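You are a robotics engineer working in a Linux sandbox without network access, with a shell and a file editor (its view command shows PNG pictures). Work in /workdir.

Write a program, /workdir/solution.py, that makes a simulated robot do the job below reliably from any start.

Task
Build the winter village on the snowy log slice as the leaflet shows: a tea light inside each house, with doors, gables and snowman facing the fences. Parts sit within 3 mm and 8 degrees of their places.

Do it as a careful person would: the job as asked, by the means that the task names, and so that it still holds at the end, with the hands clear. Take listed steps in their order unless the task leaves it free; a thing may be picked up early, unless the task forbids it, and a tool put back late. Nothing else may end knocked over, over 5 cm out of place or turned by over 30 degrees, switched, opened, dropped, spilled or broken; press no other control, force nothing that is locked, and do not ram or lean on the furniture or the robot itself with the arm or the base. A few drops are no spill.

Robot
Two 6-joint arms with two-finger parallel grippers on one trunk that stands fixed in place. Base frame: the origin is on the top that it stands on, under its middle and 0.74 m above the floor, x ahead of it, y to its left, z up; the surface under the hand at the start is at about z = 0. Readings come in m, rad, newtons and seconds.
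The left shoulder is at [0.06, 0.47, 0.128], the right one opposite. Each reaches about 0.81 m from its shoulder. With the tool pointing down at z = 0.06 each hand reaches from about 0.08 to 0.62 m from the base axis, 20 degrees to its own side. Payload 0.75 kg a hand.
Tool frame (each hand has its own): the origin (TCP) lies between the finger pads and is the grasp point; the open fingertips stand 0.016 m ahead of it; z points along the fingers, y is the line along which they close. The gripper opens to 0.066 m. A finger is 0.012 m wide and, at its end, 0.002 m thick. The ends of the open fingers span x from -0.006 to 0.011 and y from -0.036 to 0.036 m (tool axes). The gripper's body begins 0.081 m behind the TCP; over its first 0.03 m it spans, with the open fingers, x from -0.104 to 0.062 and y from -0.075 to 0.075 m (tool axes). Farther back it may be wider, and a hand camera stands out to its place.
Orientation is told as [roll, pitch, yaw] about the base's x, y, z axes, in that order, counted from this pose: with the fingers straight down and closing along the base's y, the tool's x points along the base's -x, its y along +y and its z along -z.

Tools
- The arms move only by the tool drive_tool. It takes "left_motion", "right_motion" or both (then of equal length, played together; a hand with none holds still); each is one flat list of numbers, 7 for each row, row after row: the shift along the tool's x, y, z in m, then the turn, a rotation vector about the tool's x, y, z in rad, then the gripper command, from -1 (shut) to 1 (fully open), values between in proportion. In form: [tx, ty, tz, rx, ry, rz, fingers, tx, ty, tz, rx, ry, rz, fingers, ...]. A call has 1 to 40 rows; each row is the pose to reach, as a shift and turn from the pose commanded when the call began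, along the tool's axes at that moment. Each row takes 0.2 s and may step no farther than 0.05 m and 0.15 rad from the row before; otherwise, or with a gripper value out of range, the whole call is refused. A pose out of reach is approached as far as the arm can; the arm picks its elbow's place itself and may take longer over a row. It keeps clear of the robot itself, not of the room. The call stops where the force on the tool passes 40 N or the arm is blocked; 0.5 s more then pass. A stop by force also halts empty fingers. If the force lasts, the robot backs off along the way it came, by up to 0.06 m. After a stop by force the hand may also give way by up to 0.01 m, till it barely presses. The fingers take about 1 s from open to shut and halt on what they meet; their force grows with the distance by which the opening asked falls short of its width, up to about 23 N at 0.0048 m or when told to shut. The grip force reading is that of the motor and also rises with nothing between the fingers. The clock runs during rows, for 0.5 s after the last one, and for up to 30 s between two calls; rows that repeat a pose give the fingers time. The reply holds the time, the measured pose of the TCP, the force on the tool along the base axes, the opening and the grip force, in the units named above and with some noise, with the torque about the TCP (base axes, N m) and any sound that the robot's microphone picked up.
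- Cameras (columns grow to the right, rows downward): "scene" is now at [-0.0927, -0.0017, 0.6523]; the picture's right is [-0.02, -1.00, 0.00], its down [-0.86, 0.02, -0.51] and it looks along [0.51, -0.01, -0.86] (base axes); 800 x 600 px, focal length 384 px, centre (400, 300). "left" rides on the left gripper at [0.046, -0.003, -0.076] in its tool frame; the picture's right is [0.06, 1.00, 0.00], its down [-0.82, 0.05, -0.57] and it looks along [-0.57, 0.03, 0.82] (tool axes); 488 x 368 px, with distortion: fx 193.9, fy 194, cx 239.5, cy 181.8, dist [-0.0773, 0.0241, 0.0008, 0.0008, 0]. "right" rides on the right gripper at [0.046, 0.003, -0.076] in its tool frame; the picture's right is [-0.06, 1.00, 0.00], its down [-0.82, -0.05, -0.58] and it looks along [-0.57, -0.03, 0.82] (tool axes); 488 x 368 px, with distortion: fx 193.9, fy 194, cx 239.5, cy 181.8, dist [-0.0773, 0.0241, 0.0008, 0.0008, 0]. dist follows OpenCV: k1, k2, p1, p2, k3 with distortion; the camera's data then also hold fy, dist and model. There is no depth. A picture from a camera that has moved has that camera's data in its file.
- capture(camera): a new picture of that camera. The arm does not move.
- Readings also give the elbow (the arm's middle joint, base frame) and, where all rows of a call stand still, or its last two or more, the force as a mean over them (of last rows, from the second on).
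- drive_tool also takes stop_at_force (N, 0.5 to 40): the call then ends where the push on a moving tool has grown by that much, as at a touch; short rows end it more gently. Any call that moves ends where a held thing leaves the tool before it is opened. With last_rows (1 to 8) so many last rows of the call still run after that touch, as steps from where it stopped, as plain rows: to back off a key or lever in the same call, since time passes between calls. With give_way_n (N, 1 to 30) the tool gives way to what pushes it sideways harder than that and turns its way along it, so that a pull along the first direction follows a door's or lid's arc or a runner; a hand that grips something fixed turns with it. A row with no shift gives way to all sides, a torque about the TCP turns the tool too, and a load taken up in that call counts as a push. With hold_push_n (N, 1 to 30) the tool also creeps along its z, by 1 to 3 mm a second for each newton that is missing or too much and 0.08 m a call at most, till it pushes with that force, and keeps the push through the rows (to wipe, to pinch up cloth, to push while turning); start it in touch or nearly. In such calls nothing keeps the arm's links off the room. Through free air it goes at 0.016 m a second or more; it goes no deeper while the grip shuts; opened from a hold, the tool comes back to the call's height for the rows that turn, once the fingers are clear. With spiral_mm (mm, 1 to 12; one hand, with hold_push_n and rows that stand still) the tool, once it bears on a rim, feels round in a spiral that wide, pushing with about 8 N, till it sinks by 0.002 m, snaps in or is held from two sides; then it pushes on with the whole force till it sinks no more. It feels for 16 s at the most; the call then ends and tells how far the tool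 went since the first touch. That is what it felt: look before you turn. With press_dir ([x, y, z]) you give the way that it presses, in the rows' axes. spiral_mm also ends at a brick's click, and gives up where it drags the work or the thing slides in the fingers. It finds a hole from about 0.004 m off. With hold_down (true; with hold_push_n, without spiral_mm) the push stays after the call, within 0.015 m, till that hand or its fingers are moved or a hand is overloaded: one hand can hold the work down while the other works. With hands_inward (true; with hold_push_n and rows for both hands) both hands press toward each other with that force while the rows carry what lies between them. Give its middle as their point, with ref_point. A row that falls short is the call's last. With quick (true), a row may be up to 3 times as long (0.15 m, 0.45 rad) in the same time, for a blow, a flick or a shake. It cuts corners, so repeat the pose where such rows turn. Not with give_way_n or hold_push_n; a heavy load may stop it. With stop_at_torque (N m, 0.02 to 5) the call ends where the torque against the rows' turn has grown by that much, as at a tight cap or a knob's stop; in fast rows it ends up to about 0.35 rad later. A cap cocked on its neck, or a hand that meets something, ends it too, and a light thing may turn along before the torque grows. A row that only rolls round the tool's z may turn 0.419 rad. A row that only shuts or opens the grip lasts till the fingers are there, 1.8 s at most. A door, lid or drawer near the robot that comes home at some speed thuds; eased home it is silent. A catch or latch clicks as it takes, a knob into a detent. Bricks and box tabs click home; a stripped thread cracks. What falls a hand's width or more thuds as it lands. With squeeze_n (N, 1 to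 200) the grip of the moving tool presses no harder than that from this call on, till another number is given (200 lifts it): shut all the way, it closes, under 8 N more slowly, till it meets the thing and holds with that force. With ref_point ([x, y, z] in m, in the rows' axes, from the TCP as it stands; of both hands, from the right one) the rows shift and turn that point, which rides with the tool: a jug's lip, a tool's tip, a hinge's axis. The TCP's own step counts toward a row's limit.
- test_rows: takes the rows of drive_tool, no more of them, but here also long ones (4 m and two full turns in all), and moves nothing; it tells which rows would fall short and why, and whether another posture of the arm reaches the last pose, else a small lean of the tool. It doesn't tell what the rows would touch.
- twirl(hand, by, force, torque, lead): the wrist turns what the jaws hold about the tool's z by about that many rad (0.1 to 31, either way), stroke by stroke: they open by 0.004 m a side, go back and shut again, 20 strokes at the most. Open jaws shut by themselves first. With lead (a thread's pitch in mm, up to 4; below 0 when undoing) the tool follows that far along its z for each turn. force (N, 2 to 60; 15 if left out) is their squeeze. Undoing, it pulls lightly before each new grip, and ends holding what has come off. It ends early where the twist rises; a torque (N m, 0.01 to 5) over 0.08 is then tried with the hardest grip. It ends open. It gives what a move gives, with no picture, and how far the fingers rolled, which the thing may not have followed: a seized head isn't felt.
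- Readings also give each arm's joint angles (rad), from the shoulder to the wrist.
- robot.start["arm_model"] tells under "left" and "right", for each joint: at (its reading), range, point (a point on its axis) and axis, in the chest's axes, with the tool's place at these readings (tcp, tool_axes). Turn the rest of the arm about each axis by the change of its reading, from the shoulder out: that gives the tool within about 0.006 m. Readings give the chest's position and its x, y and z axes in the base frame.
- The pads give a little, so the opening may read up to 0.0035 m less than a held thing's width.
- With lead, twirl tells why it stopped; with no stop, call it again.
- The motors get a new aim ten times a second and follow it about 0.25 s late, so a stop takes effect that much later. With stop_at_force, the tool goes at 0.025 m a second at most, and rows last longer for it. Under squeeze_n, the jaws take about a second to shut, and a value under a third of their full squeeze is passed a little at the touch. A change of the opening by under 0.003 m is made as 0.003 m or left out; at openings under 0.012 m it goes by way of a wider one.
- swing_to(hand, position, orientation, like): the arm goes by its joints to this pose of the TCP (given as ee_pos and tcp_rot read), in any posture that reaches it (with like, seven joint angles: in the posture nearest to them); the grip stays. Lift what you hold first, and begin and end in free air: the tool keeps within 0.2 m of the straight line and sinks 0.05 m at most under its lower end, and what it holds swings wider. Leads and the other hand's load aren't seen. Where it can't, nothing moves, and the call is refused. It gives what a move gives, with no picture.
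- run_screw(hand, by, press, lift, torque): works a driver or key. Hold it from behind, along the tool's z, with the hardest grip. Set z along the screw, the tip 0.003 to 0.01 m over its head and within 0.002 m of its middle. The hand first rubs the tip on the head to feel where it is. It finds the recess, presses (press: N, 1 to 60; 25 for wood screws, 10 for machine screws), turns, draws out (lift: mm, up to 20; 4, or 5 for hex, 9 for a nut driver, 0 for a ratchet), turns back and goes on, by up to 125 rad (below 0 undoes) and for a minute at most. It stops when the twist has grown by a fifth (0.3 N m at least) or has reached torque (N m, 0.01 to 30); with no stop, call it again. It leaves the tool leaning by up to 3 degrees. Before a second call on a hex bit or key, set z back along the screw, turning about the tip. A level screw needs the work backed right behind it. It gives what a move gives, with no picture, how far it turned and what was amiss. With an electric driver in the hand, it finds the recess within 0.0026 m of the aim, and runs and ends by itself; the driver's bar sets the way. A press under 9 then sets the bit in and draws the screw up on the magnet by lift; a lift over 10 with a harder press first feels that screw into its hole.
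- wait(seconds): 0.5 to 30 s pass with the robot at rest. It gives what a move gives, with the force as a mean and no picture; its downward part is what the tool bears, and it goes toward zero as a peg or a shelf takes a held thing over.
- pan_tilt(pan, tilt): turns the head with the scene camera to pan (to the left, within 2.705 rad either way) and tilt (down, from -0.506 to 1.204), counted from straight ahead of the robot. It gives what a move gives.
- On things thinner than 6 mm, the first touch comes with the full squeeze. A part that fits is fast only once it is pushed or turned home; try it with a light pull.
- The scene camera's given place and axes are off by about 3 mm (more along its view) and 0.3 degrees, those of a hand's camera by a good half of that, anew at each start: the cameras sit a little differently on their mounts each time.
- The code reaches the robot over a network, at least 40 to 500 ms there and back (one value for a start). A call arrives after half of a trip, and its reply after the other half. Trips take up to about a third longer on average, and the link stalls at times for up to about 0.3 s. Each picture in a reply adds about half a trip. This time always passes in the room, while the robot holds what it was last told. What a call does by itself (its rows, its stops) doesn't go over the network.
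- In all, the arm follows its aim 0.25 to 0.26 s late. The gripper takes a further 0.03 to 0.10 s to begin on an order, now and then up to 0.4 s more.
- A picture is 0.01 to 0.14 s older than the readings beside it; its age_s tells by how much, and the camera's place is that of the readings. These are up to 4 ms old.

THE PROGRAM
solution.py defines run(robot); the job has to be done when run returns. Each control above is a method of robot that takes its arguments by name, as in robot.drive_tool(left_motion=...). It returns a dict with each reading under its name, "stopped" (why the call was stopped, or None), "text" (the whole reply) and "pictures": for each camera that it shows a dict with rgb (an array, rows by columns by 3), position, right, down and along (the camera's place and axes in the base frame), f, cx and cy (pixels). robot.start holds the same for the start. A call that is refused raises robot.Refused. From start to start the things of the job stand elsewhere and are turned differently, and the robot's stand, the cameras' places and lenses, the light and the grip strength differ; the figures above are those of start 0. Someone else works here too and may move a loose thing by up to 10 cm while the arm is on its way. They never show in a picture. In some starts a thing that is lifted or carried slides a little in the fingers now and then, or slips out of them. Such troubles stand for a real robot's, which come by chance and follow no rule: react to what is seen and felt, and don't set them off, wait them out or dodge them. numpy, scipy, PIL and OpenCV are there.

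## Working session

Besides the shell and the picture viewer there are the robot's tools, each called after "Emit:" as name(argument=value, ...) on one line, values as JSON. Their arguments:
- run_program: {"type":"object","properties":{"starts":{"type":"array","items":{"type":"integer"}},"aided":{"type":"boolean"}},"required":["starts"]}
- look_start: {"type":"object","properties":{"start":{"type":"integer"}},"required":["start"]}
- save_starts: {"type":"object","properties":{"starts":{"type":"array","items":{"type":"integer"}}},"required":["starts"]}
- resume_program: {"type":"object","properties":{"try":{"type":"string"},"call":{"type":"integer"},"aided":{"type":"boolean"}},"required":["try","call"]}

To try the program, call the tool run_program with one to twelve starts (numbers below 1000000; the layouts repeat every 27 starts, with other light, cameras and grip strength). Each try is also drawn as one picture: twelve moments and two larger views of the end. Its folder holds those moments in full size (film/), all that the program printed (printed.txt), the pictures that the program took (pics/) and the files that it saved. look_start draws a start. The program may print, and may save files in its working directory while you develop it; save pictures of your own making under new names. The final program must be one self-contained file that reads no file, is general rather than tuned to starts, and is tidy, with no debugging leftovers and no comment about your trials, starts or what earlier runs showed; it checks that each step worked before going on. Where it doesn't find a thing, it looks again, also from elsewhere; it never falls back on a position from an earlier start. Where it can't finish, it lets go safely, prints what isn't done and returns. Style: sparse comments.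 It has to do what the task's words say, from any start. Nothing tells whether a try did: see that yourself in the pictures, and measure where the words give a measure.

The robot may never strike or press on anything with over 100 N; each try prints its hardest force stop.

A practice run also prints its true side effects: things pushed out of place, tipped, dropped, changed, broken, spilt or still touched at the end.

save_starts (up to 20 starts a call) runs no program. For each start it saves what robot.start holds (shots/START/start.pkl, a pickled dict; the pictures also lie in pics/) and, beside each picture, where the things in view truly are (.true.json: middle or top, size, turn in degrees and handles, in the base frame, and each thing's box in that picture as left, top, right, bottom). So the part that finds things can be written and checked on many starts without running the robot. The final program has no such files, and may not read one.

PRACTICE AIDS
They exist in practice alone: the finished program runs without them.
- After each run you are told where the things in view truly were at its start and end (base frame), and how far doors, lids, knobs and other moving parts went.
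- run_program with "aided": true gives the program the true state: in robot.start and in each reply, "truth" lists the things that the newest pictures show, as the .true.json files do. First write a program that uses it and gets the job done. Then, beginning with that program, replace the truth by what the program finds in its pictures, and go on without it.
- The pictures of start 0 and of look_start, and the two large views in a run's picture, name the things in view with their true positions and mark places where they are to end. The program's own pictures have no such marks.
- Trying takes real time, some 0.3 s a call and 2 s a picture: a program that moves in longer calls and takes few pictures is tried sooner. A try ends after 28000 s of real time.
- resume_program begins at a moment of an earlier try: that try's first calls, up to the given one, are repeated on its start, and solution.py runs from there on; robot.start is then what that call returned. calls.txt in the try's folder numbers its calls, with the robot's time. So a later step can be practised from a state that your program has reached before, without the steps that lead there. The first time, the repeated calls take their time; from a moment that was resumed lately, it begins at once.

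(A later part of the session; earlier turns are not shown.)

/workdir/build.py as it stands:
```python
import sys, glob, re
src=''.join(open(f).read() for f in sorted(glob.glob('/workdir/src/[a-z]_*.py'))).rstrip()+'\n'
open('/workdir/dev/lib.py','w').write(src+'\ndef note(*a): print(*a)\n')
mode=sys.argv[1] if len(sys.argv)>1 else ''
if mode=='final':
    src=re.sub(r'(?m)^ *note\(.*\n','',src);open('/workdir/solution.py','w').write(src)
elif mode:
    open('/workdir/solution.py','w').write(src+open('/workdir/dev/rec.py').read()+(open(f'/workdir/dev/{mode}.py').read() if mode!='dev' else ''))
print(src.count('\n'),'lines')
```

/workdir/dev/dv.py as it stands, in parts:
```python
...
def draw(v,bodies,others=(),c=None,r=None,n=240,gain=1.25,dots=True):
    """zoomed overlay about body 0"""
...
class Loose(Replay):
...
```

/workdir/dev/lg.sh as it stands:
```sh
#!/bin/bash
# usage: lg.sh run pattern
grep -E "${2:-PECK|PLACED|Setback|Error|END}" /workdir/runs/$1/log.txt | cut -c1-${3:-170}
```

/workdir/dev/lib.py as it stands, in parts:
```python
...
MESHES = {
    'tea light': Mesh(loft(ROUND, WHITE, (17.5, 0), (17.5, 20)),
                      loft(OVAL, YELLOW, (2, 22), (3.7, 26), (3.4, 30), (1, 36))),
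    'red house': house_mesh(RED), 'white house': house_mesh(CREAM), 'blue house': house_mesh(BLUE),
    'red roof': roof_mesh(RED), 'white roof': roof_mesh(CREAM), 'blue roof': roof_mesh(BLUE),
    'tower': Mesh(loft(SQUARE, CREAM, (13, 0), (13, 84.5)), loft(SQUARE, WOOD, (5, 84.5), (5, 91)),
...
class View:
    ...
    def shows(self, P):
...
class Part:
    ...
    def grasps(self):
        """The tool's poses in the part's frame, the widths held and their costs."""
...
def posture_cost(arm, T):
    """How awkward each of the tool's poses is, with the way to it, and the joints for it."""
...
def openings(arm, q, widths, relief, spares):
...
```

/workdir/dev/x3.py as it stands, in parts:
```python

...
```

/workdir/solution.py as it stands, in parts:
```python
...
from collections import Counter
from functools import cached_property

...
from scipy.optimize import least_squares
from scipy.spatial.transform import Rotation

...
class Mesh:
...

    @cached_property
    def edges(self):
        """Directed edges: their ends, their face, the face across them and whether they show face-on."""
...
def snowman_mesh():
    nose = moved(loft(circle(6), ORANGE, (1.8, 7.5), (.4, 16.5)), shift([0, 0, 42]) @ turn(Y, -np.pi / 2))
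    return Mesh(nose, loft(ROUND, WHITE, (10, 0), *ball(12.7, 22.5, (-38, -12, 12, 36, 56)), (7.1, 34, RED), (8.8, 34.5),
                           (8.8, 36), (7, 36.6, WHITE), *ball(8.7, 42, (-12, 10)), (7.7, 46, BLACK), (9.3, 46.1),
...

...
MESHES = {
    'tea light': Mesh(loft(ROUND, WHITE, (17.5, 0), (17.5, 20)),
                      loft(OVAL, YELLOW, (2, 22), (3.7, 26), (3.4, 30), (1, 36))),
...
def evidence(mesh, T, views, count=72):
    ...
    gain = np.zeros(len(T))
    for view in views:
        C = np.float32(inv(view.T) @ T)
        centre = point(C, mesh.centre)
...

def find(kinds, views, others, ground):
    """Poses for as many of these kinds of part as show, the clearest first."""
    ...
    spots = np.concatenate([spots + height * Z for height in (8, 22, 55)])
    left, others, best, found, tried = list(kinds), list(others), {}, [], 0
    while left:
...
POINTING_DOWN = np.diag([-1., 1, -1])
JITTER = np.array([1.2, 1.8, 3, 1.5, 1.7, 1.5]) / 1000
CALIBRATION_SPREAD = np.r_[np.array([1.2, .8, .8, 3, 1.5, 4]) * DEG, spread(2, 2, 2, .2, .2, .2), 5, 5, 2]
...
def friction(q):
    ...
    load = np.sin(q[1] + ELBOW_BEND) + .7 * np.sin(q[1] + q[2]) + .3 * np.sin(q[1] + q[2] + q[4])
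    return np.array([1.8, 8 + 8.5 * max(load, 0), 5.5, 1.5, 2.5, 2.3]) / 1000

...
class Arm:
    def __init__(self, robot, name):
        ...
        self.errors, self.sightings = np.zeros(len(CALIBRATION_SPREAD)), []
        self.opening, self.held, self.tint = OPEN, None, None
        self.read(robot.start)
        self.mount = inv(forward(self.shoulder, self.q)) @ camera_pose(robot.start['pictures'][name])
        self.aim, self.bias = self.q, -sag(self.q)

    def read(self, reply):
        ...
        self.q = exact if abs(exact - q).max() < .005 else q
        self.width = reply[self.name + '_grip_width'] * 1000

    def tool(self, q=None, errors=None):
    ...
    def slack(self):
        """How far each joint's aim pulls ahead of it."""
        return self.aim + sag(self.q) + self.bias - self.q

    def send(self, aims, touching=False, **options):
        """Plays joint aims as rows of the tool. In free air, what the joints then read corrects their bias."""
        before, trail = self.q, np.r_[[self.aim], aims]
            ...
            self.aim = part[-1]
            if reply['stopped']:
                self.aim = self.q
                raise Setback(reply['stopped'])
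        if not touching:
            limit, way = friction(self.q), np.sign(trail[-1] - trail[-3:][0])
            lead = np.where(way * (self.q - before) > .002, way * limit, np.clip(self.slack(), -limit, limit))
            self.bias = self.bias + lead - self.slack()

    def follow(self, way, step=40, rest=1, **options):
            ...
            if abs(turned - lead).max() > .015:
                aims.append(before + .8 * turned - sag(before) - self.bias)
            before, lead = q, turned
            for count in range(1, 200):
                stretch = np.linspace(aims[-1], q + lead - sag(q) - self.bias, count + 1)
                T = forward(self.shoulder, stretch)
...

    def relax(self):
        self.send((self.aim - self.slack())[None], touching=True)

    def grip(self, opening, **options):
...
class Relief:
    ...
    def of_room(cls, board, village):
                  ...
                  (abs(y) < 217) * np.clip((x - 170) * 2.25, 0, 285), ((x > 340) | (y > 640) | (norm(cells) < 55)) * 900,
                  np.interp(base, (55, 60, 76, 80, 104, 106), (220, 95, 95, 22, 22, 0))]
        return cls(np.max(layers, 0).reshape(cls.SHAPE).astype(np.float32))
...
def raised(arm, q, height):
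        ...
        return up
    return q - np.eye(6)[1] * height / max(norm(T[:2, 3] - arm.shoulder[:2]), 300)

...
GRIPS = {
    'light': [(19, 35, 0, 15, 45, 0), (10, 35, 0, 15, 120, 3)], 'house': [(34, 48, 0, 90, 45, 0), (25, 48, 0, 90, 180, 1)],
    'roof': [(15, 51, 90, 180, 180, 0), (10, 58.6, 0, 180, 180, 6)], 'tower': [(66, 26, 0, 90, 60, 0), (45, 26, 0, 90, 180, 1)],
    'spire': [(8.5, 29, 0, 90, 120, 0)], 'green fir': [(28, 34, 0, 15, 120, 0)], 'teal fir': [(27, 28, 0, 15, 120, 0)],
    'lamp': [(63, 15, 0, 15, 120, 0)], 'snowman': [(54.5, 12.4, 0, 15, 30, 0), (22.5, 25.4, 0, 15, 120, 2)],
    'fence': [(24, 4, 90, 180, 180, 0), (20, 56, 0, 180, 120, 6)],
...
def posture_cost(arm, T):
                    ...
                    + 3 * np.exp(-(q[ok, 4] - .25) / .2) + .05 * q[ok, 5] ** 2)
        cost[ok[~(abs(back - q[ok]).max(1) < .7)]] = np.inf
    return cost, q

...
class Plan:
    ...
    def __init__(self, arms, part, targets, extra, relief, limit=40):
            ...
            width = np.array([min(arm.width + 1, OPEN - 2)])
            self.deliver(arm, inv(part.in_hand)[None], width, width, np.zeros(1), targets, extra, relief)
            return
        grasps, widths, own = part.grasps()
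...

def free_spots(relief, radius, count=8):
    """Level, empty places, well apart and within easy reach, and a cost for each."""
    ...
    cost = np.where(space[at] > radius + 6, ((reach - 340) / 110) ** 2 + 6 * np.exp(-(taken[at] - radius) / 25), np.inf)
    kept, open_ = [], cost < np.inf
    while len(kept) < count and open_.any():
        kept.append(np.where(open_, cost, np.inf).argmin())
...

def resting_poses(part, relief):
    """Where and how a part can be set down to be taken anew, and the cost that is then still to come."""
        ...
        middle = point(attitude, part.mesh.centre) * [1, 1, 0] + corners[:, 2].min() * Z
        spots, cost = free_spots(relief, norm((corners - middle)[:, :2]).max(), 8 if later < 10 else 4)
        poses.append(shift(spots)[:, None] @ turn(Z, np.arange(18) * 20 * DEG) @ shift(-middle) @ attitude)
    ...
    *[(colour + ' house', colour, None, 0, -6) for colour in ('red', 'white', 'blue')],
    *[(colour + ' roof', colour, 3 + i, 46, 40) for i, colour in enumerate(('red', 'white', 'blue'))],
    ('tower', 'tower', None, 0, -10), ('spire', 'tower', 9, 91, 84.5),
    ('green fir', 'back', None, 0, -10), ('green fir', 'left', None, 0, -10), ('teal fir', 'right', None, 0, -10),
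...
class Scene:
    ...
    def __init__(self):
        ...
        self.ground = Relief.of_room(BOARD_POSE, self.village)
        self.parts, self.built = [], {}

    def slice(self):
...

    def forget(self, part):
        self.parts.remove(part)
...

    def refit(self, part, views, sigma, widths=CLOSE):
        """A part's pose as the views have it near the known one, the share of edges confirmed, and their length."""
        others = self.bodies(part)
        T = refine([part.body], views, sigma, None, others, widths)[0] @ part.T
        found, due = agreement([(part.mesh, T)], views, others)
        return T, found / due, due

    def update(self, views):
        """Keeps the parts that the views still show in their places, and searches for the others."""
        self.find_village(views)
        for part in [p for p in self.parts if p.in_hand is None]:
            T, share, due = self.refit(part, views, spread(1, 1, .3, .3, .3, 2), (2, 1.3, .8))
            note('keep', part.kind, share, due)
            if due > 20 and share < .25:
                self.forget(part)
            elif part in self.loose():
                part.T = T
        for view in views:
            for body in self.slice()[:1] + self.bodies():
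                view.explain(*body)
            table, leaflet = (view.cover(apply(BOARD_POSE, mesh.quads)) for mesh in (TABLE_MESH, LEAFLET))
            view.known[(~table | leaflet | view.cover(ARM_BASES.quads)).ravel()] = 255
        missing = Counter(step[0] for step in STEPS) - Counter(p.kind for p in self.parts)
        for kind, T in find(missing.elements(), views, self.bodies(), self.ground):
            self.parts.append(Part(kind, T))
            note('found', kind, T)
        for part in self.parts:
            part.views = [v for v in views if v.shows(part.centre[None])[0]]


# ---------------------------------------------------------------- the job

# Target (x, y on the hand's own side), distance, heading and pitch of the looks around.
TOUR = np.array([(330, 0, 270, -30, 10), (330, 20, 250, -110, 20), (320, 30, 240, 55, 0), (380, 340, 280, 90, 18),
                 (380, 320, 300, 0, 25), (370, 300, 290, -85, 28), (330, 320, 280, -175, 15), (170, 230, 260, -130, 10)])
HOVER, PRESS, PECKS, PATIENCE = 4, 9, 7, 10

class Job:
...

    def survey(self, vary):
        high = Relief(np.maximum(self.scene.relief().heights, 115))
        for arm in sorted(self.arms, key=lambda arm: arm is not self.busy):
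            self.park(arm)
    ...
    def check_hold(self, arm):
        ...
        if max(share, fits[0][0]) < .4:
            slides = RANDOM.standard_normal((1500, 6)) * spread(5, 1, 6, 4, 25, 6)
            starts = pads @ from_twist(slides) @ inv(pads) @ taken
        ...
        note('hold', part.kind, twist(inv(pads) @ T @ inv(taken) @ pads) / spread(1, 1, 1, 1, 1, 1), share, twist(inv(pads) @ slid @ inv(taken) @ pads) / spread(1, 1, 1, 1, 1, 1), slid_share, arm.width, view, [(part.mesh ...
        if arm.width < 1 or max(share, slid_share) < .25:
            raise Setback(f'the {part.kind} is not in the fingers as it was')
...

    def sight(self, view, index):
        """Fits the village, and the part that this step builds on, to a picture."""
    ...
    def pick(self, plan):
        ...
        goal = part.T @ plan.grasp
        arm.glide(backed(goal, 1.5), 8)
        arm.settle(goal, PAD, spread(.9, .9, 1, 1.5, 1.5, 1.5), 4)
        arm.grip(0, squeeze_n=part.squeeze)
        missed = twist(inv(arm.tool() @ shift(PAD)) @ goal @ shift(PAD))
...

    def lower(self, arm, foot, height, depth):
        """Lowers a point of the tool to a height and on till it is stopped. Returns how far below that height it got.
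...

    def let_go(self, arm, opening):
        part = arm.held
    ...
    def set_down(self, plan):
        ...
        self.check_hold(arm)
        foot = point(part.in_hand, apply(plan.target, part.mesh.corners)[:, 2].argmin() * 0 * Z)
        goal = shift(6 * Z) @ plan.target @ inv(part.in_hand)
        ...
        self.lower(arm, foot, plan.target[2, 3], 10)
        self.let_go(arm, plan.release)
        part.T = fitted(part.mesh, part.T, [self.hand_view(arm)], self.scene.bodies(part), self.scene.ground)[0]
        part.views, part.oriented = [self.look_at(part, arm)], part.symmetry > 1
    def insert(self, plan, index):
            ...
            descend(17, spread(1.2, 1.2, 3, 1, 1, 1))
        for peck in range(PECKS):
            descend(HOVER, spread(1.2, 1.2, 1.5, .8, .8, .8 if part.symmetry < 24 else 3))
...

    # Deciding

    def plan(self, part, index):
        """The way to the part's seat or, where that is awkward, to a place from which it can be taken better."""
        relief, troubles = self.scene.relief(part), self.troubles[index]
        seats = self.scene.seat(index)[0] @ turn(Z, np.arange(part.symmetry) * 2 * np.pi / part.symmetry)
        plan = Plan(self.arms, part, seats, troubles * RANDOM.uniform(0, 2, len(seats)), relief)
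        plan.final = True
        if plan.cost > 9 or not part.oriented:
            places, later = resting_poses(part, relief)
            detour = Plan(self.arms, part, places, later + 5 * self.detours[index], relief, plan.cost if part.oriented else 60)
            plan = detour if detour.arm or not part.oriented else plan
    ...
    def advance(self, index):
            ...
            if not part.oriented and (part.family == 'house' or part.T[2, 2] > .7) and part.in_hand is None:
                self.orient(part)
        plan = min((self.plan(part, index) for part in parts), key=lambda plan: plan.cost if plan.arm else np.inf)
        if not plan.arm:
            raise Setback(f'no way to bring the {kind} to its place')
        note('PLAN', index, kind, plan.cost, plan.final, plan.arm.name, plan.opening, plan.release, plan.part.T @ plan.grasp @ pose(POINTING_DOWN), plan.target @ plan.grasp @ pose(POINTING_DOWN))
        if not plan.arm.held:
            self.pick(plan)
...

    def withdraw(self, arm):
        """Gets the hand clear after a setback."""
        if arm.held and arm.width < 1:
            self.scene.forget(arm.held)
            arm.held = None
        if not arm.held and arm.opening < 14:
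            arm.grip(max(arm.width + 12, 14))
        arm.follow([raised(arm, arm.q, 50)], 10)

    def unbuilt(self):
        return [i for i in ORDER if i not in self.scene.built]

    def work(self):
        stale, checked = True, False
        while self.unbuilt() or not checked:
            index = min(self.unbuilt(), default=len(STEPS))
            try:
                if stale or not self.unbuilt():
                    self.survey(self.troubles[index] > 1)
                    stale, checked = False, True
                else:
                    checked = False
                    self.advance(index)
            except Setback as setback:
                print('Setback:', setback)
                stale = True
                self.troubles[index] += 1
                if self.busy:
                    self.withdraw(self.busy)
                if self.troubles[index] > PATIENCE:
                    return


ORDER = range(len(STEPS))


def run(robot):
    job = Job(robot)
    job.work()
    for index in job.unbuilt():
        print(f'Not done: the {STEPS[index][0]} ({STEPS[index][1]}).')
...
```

View /workdir/pics/a.jpg

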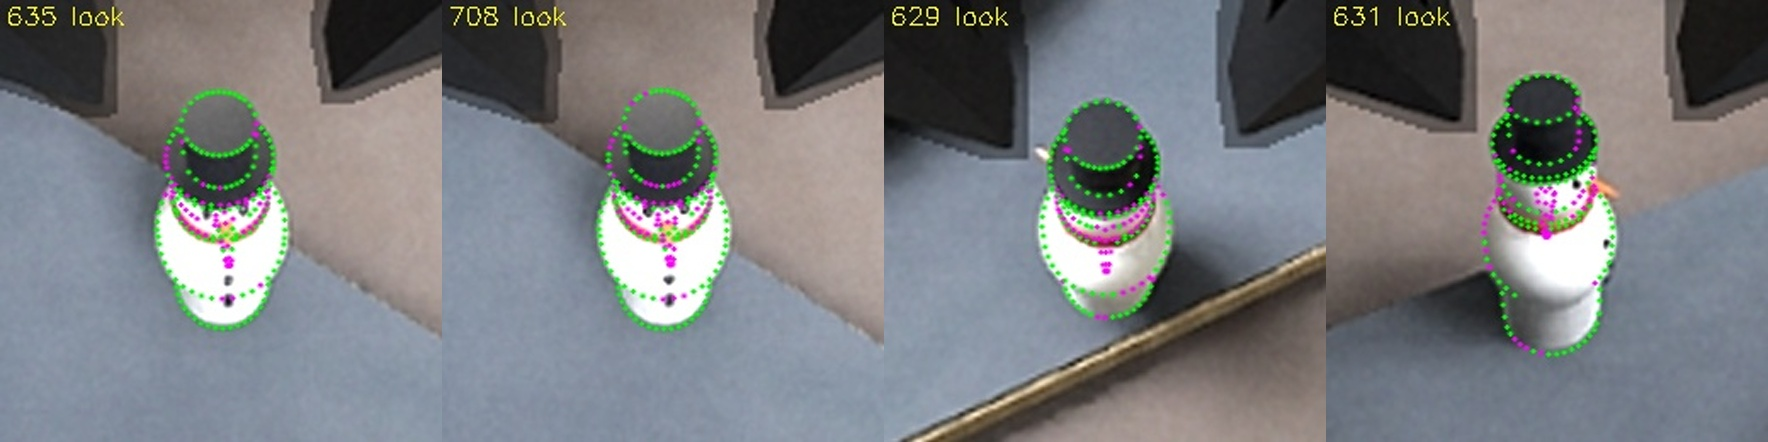

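```bash
cd /workdir; cp -r src /tmp/src_012; cat > dev/ed.py <<'E'
def ed(name,*pairs):
    import glob
    p=glob.glob(f'/workdir/src/{name}_*.py')[0];s=open(p).read()
    for a,b in zip(pairs[::2],pairs[1::2]):
        assert s.count(a)==1,(name,s.count(a),a)
        s=s.replace(a,b)
    open(p,'w').write(s)
def between(name,a,b,new):
    import glob
    p=glob.glob(f'/workdir/src/{name}_*.py')[0];s=open(p).read()
    assert s.count(a)==1,(a,s.count(a));i=s.index(a);j=s.index(b,i+1) if b else len(s)
    open(p,'w').write(s[:i]+new+s[j:])
E
cd dev; python - <<'E'
from ed import *
ed('d',"JITTER = np.array([1.2, 1.8, 3, 1.5, 1.7, 1.5]) / 1000","JITTER = np.array([1.4, 1.8, 3.5, 2.2, 3.2, 2.5]) / 1000\nSHAKE = np.sin(np.arange(1, 12)[:, None] * np.pi / [3, 3, 3, 3, 3, 2] + [0, 0, 0, 0, 1.57, 0]) * [3, 0, 0, 8, 12, 11] / 1000\nSHOULDER, WRIST_PITCH = np.eye(6)[[1, 4]]",
"np.array([1.8, 8 + 8.5 * max(load, 0), 5.5, 1.5, 2.5, 2.3])","np.array([2.3, 8 + 8.5 * max(load, 0), 5.5, 3, 4.5, 3])",
"self.opening, self.held, self.tint = OPEN, None, None","self.opening, self.held, self.tint, self.awkward = OPEN, None, None, []",
"        self.aim, self.bias = self.q, -sag(self.q)\n","        self.aim = self.q - sag(self.q)\n",
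"        self.width = reply[self.name + '_grip_width'] * 1000\n","        self.width, self.push = reply[self.name + '_grip_width'] * 1000, reply[self.name + '_wrist_force'][2]\n",
"self.aim + sag(self.q) + self.bias - self.q","self.aim + sag(self.q) - self.q",
"what the joints then read corrects their bias.","what the joints then read corrects the reckoned aim.",
"""            if reply['stopped']:
                self.aim = self.q
                raise Setback(reply['stopped'])""","""            if reply['stopped'] or 'out of reach' in reply['text']:
                self.aim = self.q
                raise Setback(reply['stopped'] or 'a pose is out of reach')""",
"""            lead = np.where(way * (self.q - before) > .002, way * limit, np.clip(self.slack(), -limit, limit))
            self.bias = self.bias + lead - self.slack()
""","""            miss = np.where(way * (self.q - before) > .002, way * limit, np.clip(self.slack(), -limit, limit)) - self.slack()
            chance = JITTER * (2 if abs(self.q - before).max() < .2 else .5)
            self.aim = self.aim + miss - .6 * np.clip(miss, -chance, chance)
""",
" - sag(before) - self.bias)"," - sag(before))","q + lead - sag(q) - self.bias","q + lead - sag(q)",
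"""    def relax(self):
        self.send((self.aim - self.slack())[None], touching=True)
""",'''    def lower(self, foot, height, depth, force, shakes=()):
        """Lowers a point of the tool to a height and on till it bears with this force, shaking it where it bears early.
        The shoulder alone closes the gap; farther down the wrist keeps the way straight."""
        J = self.jacobian(foot)[:3]
        drop, sink = SHOULDER / -J[2, 1], np.linalg.lstsq(J * (SHOULDER + WRIST_PITCH), -Z, rcond=None)[0]
        reached = height - point(self.tool(), foot)[2]
        rim = self.aim - self.slack() + friction(self.q) * SHOULDER - reached * drop
        lead = np.sign(sink) * friction(self.q) * WRIST_PITCH
        step = np.clip(force * (J[2, 1] / 500) ** 2, 1.5, 4)
        asked, stuck, shakes = max(reached, 0) + .5, False, list(shakes)
        for _ in range(18):
            asked += 0 if stuck else step
            aim = rim + (asked * sink + lead if reached > 2.5 else asked * drop)
            rows = aim + shakes.pop(0) * SHAKE if stuck else np.linspace(self.aim, aim, 2 + int(max(asked - reached, 0) / 5))[1:]
            self.send(np.r_[rows, [aim]], touching=True)
            before, reached = reached, height - point(self.tool(), foot)[2]
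            stuck = self.push > force * (1 if reached - before < step / 2 else 1.6) or asked - reached > 3 + 2 * step
            note('lower', len(rows), asked, reached, self.push, stuck, point(self.tool(), foot)[:2])
            if reached > depth + 1.5 or stuck and (reached > max(depth - 2, 4.5) or not shakes):
                break
        self.send((self.aim - self.slack())[None], touching=True)
''')
ed('e',"np.interp(base, (55, 60, 76, 80, 104, 106), (220, 95, 95, 22, 22, 0))","np.interp(base, (58, 60, 109, 110), (220, 95, 95, 0))","q - np.eye(6)[1] * height","q - SHOULDER * height")
ed('b',"""    nose = moved(loft(circle(6), ORANGE, (1.8, 7.5), (.4, 16.5)), shift([0, 0, 42]) @ turn(Y, -np.pi / 2))
    return Mesh(nose, loft(""","""    def ahead(faces, height, heading=0):
        return moved(faces, shift(height * Z) @ turn(Z, heading * DEG) @ turn(Y, -np.pi / 2))

    face = ahead(loft(circle(6), ORANGE, (1.5, 7.5), (.5, 15)), 41)
    for radius, height, heading in ((8.6, 43, -23), (8.6, 43, 23), (12.3, 25.4, 0), (12.3, 19.6, 0)):
        face += ahead(loft(circle(6), BLACK, *ball(1.2, radius, (-30, 10, 60))), height, heading)
    return Mesh(face, loft(""",
"Mesh(loft(ROUND, WHITE, (17.5, 0), (17.5, 20)),","Mesh(loft(ROUND, WHITE, (17.5, 0), (17.5, 18), (15.5, 20)),")
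ed('f',"'snowman': [(54.5, 12.4, 0, 15, 30, 0), (22.5, 25.4, 0, 15, 120, 2)]","'snowman': [(23.5, 25.4, 0, 15, 120, 0), (46, 18.6, 0, 15, 45, 1.5)]",
"'light': [(19, 35,","'light': [(19.5, 35,",
"""        cost[ok[~(abs(back - q[ok]).max(1) < .7)]] = np.inf
""","""        cost[ok] += sum(2.5 * np.exp(-(norm(q[ok] - failed) / .4) ** 2) for failed in arm.awkward)
        cost[ok[~(abs(back - q[ok]).max(1) < .7)]] = np.inf
""",
"""            self.deliver(arm, inv(part.in_hand)[None], width, width, np.zeros(1), targets, extra, relief)
""","""            self.deliver(arm, inv(part.in_hand)[None], width, width, np.zeros(1), targets, extra, relief.shrunk())
""",
"def free_spots(relief, radius, count=8):","def free_spots(relief, clutter, radius, count):",
"""    kept, open_ = [], cost < np.inf
""","""    cost += .1 * cKDTree(clutter[:, :2]).query_ball_point(spots[:, :2], radius + 25, return_length=True)
    kept, open_ = [], cost < np.inf
""","def resting_poses(part, relief):","def resting_poses(part, relief, clutter):","free_spots(relief, norm(","free_spots(relief, clutter, norm(")
ed('a',"from scipy.spatial.transform","from scipy.spatial import cKDTree\nfrom scipy.spatial.transform")
ed('e',"""    @cached_property
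    def widened""","""    def shrunk(self):
        return Relief(cv2.erode(self.heights, np.ones((2, 2))) - 2.5)

    @cached_property
    def widened""")
between('c',"def find(kinds","    left, others, best",'''def table_spots(ground, *heights):
    spots = level(np.mgrid[70:650:5, -580:580:5].reshape(2, -1).T, 0)
    spots[:, 2] = ground.height(spots)
    return np.concatenate([spots[spots[:, 2] < 50] + height * Z for height in heights])


def find(kinds, views, others, ground):
    """Poses for as many of these kinds of part as show, the clearest first."""
    spots = table_spots(ground, 8, 22, 55)
''')
ed('g',"        self.parts, self.built = [], {}\n","        self.parts, self.built, self.clutter = [], {}, np.zeros((0, 3))\n",
"('spire', 'tower', 9, 91, 84.5)","('spire', 'tower', 9, 90.5, 83)","3 + i, 46, 40)","3 + i, 46, 39.8)",
"""    def forget(self, part):""","""    def seats(self, index, part):
        return self.seat(index)[0] @ turn(Z, np.arange(part.symmetry) * 2 * np.pi / part.symmetry)

    def forget(self, part):""")
between('g',"    def refit(self","        for view in views:\n            for body",'''    def refit(self, part, views, sigma, widths=CLOSE):
        """A part's pose as the views have it near the known one, the share of edges confirmed, and their length."""
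        others = self.bodies(part)
        T = refine([part.body], views, sigma, None, others, widths)[0] @ part.T
        if part.family == 'snowman' and part.oriented:
            T = refine([(part.mesh, T)], views, spread(.2, .2, .1, .1, .1, 8), T, others, CLOSE[1:])[0] @ T
        found, due = agreement([(part.mesh, T)], views, others)
        return T, found / due, due

    def seated(self, index, part, views):
        """Whether the views show the part in this step's seat. Its pose is corrected either way."""
        free, share, _ = self.refit(part, views, spread(1, 1, 3, 2.5, 2.5, 3))
        seat = part.T = max(self.seats(index, part), key=lambda T: np.trace(inv(T) @ free))
        snug, snug_share, _ = self.refit(part, views, spread(.3, .3, .2, .3, .3, 1), CLOSE[1:])
        part.T = free if share > snug_share + .08 else snug
        off = offset(seat, part.T, part.mesh.centre)
        note('SEATED', part.kind, offset(seat, free, part.mesh.centre) / spread(1, 1, 1, 1, 1, 1), share, offset(seat, snug, part.mesh.centre) / spread(1, 1, 1, 1, 1, 1), snug_share, views[-1], [part.body], self.bodies(part))
        return max(share, snug_share) > .28 and norm(off[:3]) < 2.7 and norm(off[3:5 + (part.symmetry < 24)]) < 4.5 * DEG

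    def update(self, views):
        """Keeps the parts that the views still show in their places, and searches for the others."""
        self.find_village(views)
        for part in [p for p in self.parts if p.in_hand is None]:
            T, share, due = self.refit(part, views, spread(1, 1, .3, .3, .3, 2), (2, 1.3, .8))
            note('keep', part.kind, share, due)
            if due > 20 and share < .25:
                self.forget(part)
            elif part in self.loose():
                part.T = T
        for index, part in list(self.built.items()):
            uppermost = not any(STEPS[i][1] == STEPS[index][1] for i in self.built if i > index)
            if uppermost and not self.seated(index, part, views):
                del self.built[index]
''')
ed('g',"""        for part in self.parts:
            part.views""","""        self.clutter = occupied(views, table_spots(self.ground, 6))
        note('clutter', len(self.clutter))
        for part in self.parts:
            part.views""")
ed('h',"HOVER, PRESS, PECKS, PATIENCE = 4, 9, 7, 10","HOVER, PECKS, PATIENCE, MOST_MOVES = 4, 7, 10, 250",
"""    def survey(self, vary):
        high = Relief(np.maximum(self.scene.relief().heights, 115))
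""","""    def survey(self, vary):
""",
"slides = RANDOM.standard_normal((1500, 6)) * spread(5, 1, 6, 4, 25, 6)","slides = RANDOM.standard_normal((3000, 6)) * spread(5, 1, 6, 4, 30, 6) * RANDOM.uniform(.5, 2, (3000, 1))")
between('h',"        if arm.width < 1 or max(share","    def sight",'''        if arm.width < 1 or max(share, slid_share) < .25 and part.oriented:
            part.oriented = False
            raise Setback(f'the {part.kind} is not in the fingers as it was')
        if slid_share > max(share + .1, .25):
            T, part.as_taken = slid, rigid(inv(tool) @ slid)
        part.T = T
        if part.family == 'snowman':
            part.T = self.scene.refit(part, [view], spread(.1, .1, .1, .1, .1, .1), ())[0]
        part.in_hand = rigid(inv(tool) @ part.T)
        return view

''')
ed('h',"""        arm.settle(goal, PAD, spread(.9, .9, 1, 1.5, 1.5, 1.5), 4)
""","""        if norm(arm.settle(shift(.5 * Z) @ goal, PAD, spread(1, 1, 1.2, 1.5, 1.5, 1.5), 4)[:3]) > 4:
            raise Setback(f'the fingers do not get around the {part.kind}')
""","arm.glide(backed(goal, 1.5), 8)","arm.glide(backed(goal, 2), 8)")
between('h',"    def lower(self","    def let_go","")
between('h',"        foot = point(part.in_hand, apply","        self.let_go(arm, plan.release)\n        part.T = fitted",'''        foot, goal = part.in_hand[:3, 3], shift(6 * Z) @ plan.target @ inv(part.in_hand)
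        arm.glide(goal, 8)
        arm.settle(goal, foot, spread(3, 3, 2, 1, 1, 3), 2)
        arm.lower(foot, plan.target[2, 3], 10, 2.5)
''')
between('h',"        for peck in range(PECKS):","    # Deciding",'''        force, shakes = (2.5, (.8, 1.1)) if part.squeeze < 10 else (3.2, (1, 1.7))
        for peck in range(PECKS):
            descend(HOVER, spread(1.5, 1.5, 1.5, .8, .8, .8 if part.symmetry < 24 else 3))
            self.sight(self.check_hold(arm), index)
            foot, aside = part.in_hand[:3, 3], shift(RANDOM.normal(0, .25 * min(peck, 3), 3) * [1, 1, 0])
            left = arm.settle(aside @ aim(-1), foot, spread(.65, .65, .65, 1.5, 1.5, .6 if part.symmetry < 24 else 3), 5, hovering=True)
            arm.lower(foot, point(aim(0), foot)[2], depth, force, shakes)
            self.sight(self.check_hold(arm), index)
            off = inv(scene.seat(index)[0]) @ part.T
            note('PECK', part.kind, peck, left / spread(1, 1, 1, 1, 1, 1), point(aim(0), foot)[:2], depth, twist(off @ inv(spin)) / spread(1, 1, 1, 1, 1, 1))
            if depth - off[2, 3] > min(depth - 1.3, 4) and tilt_of(off) < 6 * DEG:
                break
        else:
            raise Setback(f'the {part.kind} does not go in')
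        self.let_go(arm, plan.release)
        view = self.hand_view(arm)
        self.sight(view, index)
        if not scene.seated(index, part, [view]):
            raise Setback(f'the {part.kind} does not sit in its place')
        scene.built[index] = part
        arm.awkward.clear()

''')
between('h',"        relief, troubles = self.scene.relief(part)","        plan.final = True",'''        relief, seats = self.scene.relief(part), self.scene.seats(index, part)
        plan = Plan(self.arms, part, seats, np.zeros(len(seats)), relief)
''')
ed('h',"resting_poses(part, relief)","resting_poses(part, relief, self.scene.clutter)","plan.cost if part.oriented else 60)","plan.cost if part.oriented and plan.arm else 70)",
"""                self.orient(part)
""","""                self.orient(part)
            near = part.in_hand is None and norm(part.T[:3, 3] - self.scene.seat(index)[0][:3, 3]) < 4
            if near and part.oriented and self.scene.seated(index, part, part.views):
                self.scene.built[index] = part
                return
""")
between('h',"    def withdraw(self","ORDER = range",'''    def withdraw(self, arm):
        """Gets the hand clear after a setback."""
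        arm.awkward.append(arm.q)
        with suppress(Setback):
            if not arm.held and arm.opening < 14:
                arm.grip(max(arm.width + 12, 14))
            arm.follow([raised(arm, arm.q, 50)], 10, rest=4)
        if arm.held and arm.width < 1:
            self.scene.forget(arm.held)
            arm.held = None

    def give_up(self):
        for arm in self.arms:
            with suppress(Setback):
                if arm.held:
                    arm.held.oriented, relief = False, self.scene.relief()
                    plan = Plan(self.arms, arm.held, *resting_poses(arm.held, relief, self.scene.clutter), relief, 200)
                    if plan.arm:
                        self.set_down(plan)
                self.park(arm)

    def unbuilt(self):
        return [i for i in ORDER if i not in self.scene.built]

    def work(self):
        stale = True
        for _ in range(MOST_MOVES):
            index = (self.unbuilt() + [len(STEPS)])[0]
            try:
                if stale or not self.unbuilt():
                    self.survey(self.troubles[index] > 1)
                    stale = False
                    if not self.unbuilt():
                        return
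                else:
                    self.advance(index)
            except Setback as setback:
                print('Setback:', setback)
                stale = True
                self.troubles[index] += 1
                if self.busy:
                    self.withdraw(self.busy)
                if self.troubles[index] > PATIENCE:
                    break
        self.give_up()


''')
ed('a',"from functools","from contextlib import suppress\nfrom functools")
E
cd ..; printf '\nPATIENCE=3\n_LIMIT=3600\n' > dev/x3.py; python build.py x3; sed -i 's/PECK|PLACED/PECK|SEATED/' dev/lg.sh; export OMP_NUM_THREADS=1 OPENBLAS_NUM_THREADS=1; python -m pyflakes solution.py 2>&1 | head; cd dev; timeout 500 python p1.py 0 7 13 17 23 8
```

```text
1675 lines
python3.13: No module named pyflakes
0 4 white roof:6.4 r 15/15 +8/14 | teal fir:34.3 r 11/16 +22/14 DOWN [ 423.  -499.3   20.4] yaw 50.0 tilt 104.0 | teal fir:11.1 r 44/60 +22/14
7 4 snowman:13.3 r 57/45 +22/14 DOWN [ 400.9 -479.2    0. ] yaw 40.0 tilt 0.0 | snowman:3.8 r 8/8 +22/14
13 4 teal fir:29.5 r 14/16 +22/14 DOWN [ 394.8 -509.6   20.4] yaw -10.0 tilt 104.0 | teal fir:11.1 r 44/60 +22/14
17 4 green fir:40.0 NONE
23 5 white house:30.2 l 1/0 +18/14 DOWN [397. 480.  24.] yaw 90.0 tilt 90.0 | white house:18.2 l 45/45 +18/14 DOWN [420. 480.   0.] yaw 180.0 tilt 0.0 | white house:3.4 l 8/8 +18/14 | red roof:17.6 r 25/8 +7/7 DOWN [ 430. -480.    0.] yaw -120.0 tilt 0.0 | red roof:5.2 r 30/30 +15/14 | snowman:30.6 r 28/15 +8/14 DOWN [ 371.6 -480.    15.5] yaw 0.0 tilt 97.0 | snowman:8.5 r 37/60 +22/14
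8 4 tea light:7.0 l 43/45 +22/14 | snowman:14.9 r 56/45 +22/14 DOWN [ 400.6 -481.1    0. ] yaw -60.0 tilt 0.0 | snowman:3.8 r 8/8 +22/14
```

```bash
cd /workdir; cat > dev/names.py <<'E'
import ast,builtins,sys,symtable
src=open('/workdir/solution.py').read();top=symtable.symtable(src,'s','exec')
G={s.get_name() for s in top.get_symbols() if s.is_assigned() or s.is_imported() or s.is_namespace()};used=set()
def walk(t):
    for s in t.get_symbols():
        if s.is_global() and s.is_referenced():
            used.add(s.get_name())
            if s.get_name() not in G and not hasattr(builtins,s.get_name()): print('UNDEFINED',t.get_name(),s.get_name())
    for c in t.get_children(): walk(c)
walk(top);print('unused',G-used)
tree=ast.parse(src);attrs={n.attr for n in ast.walk(tree) if isinstance(n,ast.Attribute)}
print('unused methods',[f.name for c in ast.walk(tree) if isinstance(c,ast.ClassDef) for f in c.body if isinstance(f,ast.FunctionDef) and f.name not in attrs and f.name[0]!='_'])
E
python dev/names.py; cat > dev/dry2.py <<'E'
from dv import *
import sys
j=Job(Loose(sys.argv[1]));t=time.time()
j.travel=lambda *a,**k:None
L=[x for x in j.robot.L if x[0]=='capture'];print(len(L),[x[1] for x in L][:3])
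E
cd dev; python dry2.py 009_start17; cat sv.py
```

```text
unused {'HOLE', 'run'}
unused methods []
18 [{'camera': 'scene'}, {'camera': 'left'}, {'camera': 'left'}]
from dv import *
import os
def surveyed(run,fresh=False):
    """views + job of a recorded survey (poses cached)"""
    f=f'/tmp/sv_{run}.pkl';n=lib.note;lib.note=lambda *a:None
    if fresh or not os.path.exists(f):
        j=Job(Loose(run));V=j.survey();V=V or j.views
        for v in V: v.colours=v.known=v.depth=v.grey=None
        pickle.dump((V,j.village),open(f,'wb'))
    V,vil=pickle.load(open(f,'rb'));j=Job(Loose(run));j.village=vil;lib.note=n
    for v in V: v.grey=v.rgb.astype(np.float32);v.classify(apply(j.board,BOARD_POINTS))
    return j,V
```

View /workdir/shots/17/pics/000_scene.png

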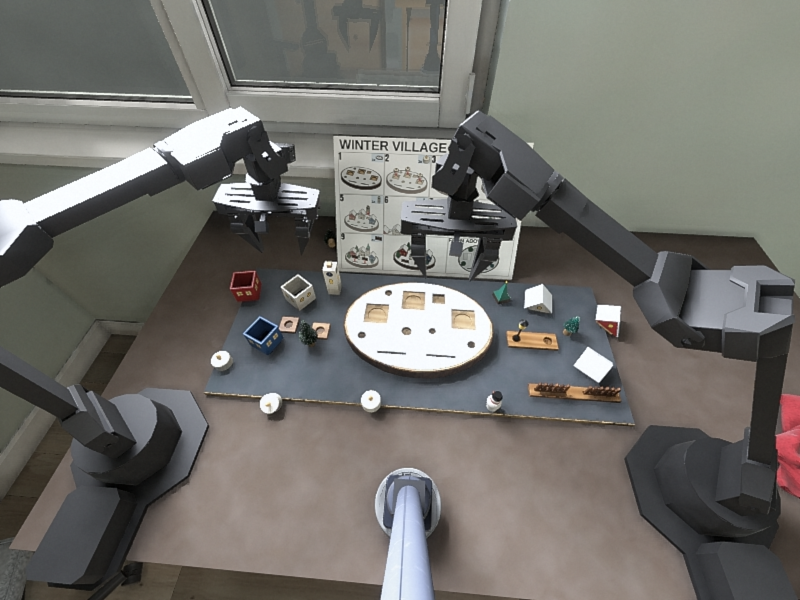

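```bash
cd /workdir/dev; export OMP_NUM_THREADS=1 OPENBLAS_NUM_THREADS=1; cat > p2.py <<'E'
from dv import *
s=17
j=Job(Loose(f'009_start{s}'));sc=j.scene;sc.parts=[Part(k,T) for k,T in pickle.load(open(f'/tmp/found{s}.pkl','rb'))]
p=[p for p in sc.parts if p.kind=='green fir' and not p.upright][0];sc.parts=[p];print(p.T)
print([t for t in truth(17) if 'fir' in t['name'] or 'leaf' in t['name']])
relief=sc.relief(p);arm=j.arms[0];g,w,own=p.grasps();c,q=posture_cost(arm,p.T@g);ok=np.flatnonzero(c<99);print(len(ok))
t,o=openings(arm,q[ok],w[ok],relief,(8,12,22));print((t<99).sum())
for i in np.argsort(c[ok]+own[ok]+t)[:10]: print(c[ok[i]].round(1),own[ok[i]].round(1),t[i].round(1),(p.T@g[ok[i]])[:3,2],g[ok[i]][:3,2])
E
python p2.py
```

```text
[[  0.4   -0.01   0.92 561.98]
 [ -0.76  -0.56   0.33 227.34]
 [  0.51  -0.83  -0.23  24.77]
 [  0.     0.     0.     1.  ]]
[{'name': 'green village fir', 'centre': [0.6, 0.24, 0.014], 'size': [0.036, 0.036, 0.085], 'yaw': 91.0, 'tilt': 104, 'foot_top_z': [-0.021, 0.049]}, {'name': 'green village fir', 'centre': [0.28, 0.218, 0.055], 'size': [0.036, 0.036, 0.085], 'yaw': -57.0, 'tilt': 0, 'foot_top_z': [0.012, 0.097], 'box': [392, 74, 451, 104]}, {'name': 'teal village fir', 'centre': [0.347, -0.316, 0.043], 'size': [0.029, 0.029, 0.062], 'yaw': -133.0, 'tilt': 0, 'foot_top_z': [0.012, 0.074], 'box': [55, 141, 87, 161]}]
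33
0
6.0 2.6 inf [-0.25 -0.62 -0.74] [ 0.    0.97 -0.26]
1.6 3.2 inf [-0.13 -0.6  -0.79] [ 0.    0.99 -0.13]
1.2 3.8 inf [-0.01 -0.56 -0.83] [ 0.  1. -0.]
1.1 4.4 inf [ 0.11 -0.51 -0.85] [0.   0.99 0.13]
1.1 5.1 inf [ 0.23 -0.45 -0.86] [0.   0.97 0.26]
1.5 5.8 inf [ 0.34 -0.39 -0.85] [0.   0.92 0.38]
2.6 6.4 inf [ 0.45 -0.32 -0.83] [0.   0.87 0.5 ]
1.5 3.8 inf [-0.11 -0.34 -0.93] [-0.26  0.97 -0.  ]
0.5 4.4 inf [ 0.01 -0.3  -0.96] [-0.26  0.96  0.13]
0.4 5.1 inf [ 0.13 -0.25 -0.96] [-0.25  0.93  0.26]
```

```bash
cd /workdir/dev; export OMP_NUM_THREADS=1 OPENBLAS_NUM_THREADS=1; cat > p3.py <<'E'
from dv import *
V,vil=pickle.load(open('/tmp/sv_009_start17.pkl','rb'));ims=[]
T=[T for k,T in pickle.load(open('/tmp/found17.pkl','rb')) if k=='green fir' and T[2,2]<.5][0]
for v in V:
    if v.shows(np.array([[590,230,40.]]))[0] and v.T[1,3]>50:
        v.grey=v.rgb.astype(np.float32);ims.append(draw(v,[(MESHES['green fir'],T),FURNITURE[1]],c=[580,220,60],r=130,n=420,gain=1.6))
save('../pics/a.jpg',grid(ims,4))
E
python p3.py; cd ..; python - <<'E'
import sys;sys.path.insert(0,'dev')
from viz import *
for s in range(27):
    print(s,[(t['name'][:9],[round(c*1000) for c in t['centre']],t.get('tilt')) for t in truth(s) if 'centre' in t and (t['centre'][0]>.5 or t.get('tilt',0)>45 or abs(t['centre'][1])>.44)])
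E
```

```text
0 [('teal vill', [578, -294, 12], 106)]
1 []
2 []
3 []
4 []
5 []
6 []
7 []
8 [('white cha', [502, 251, 30], 21), ('battery t', [264, 433, 17], 90)]
9 []
10 []
11 []
12 []
13 [('teal vill', [565, -338, 12], 106)]
14 []
15 []
16 []
17 [('green vil', [600, 240, 14], 104)]
18 []
19 [('red cotta', [502, 382, 31], 26)]
20 []
21 []
22 []
23 [('white cha', [533, 307, 24], 90)]
24 []
25 []
26 []
```

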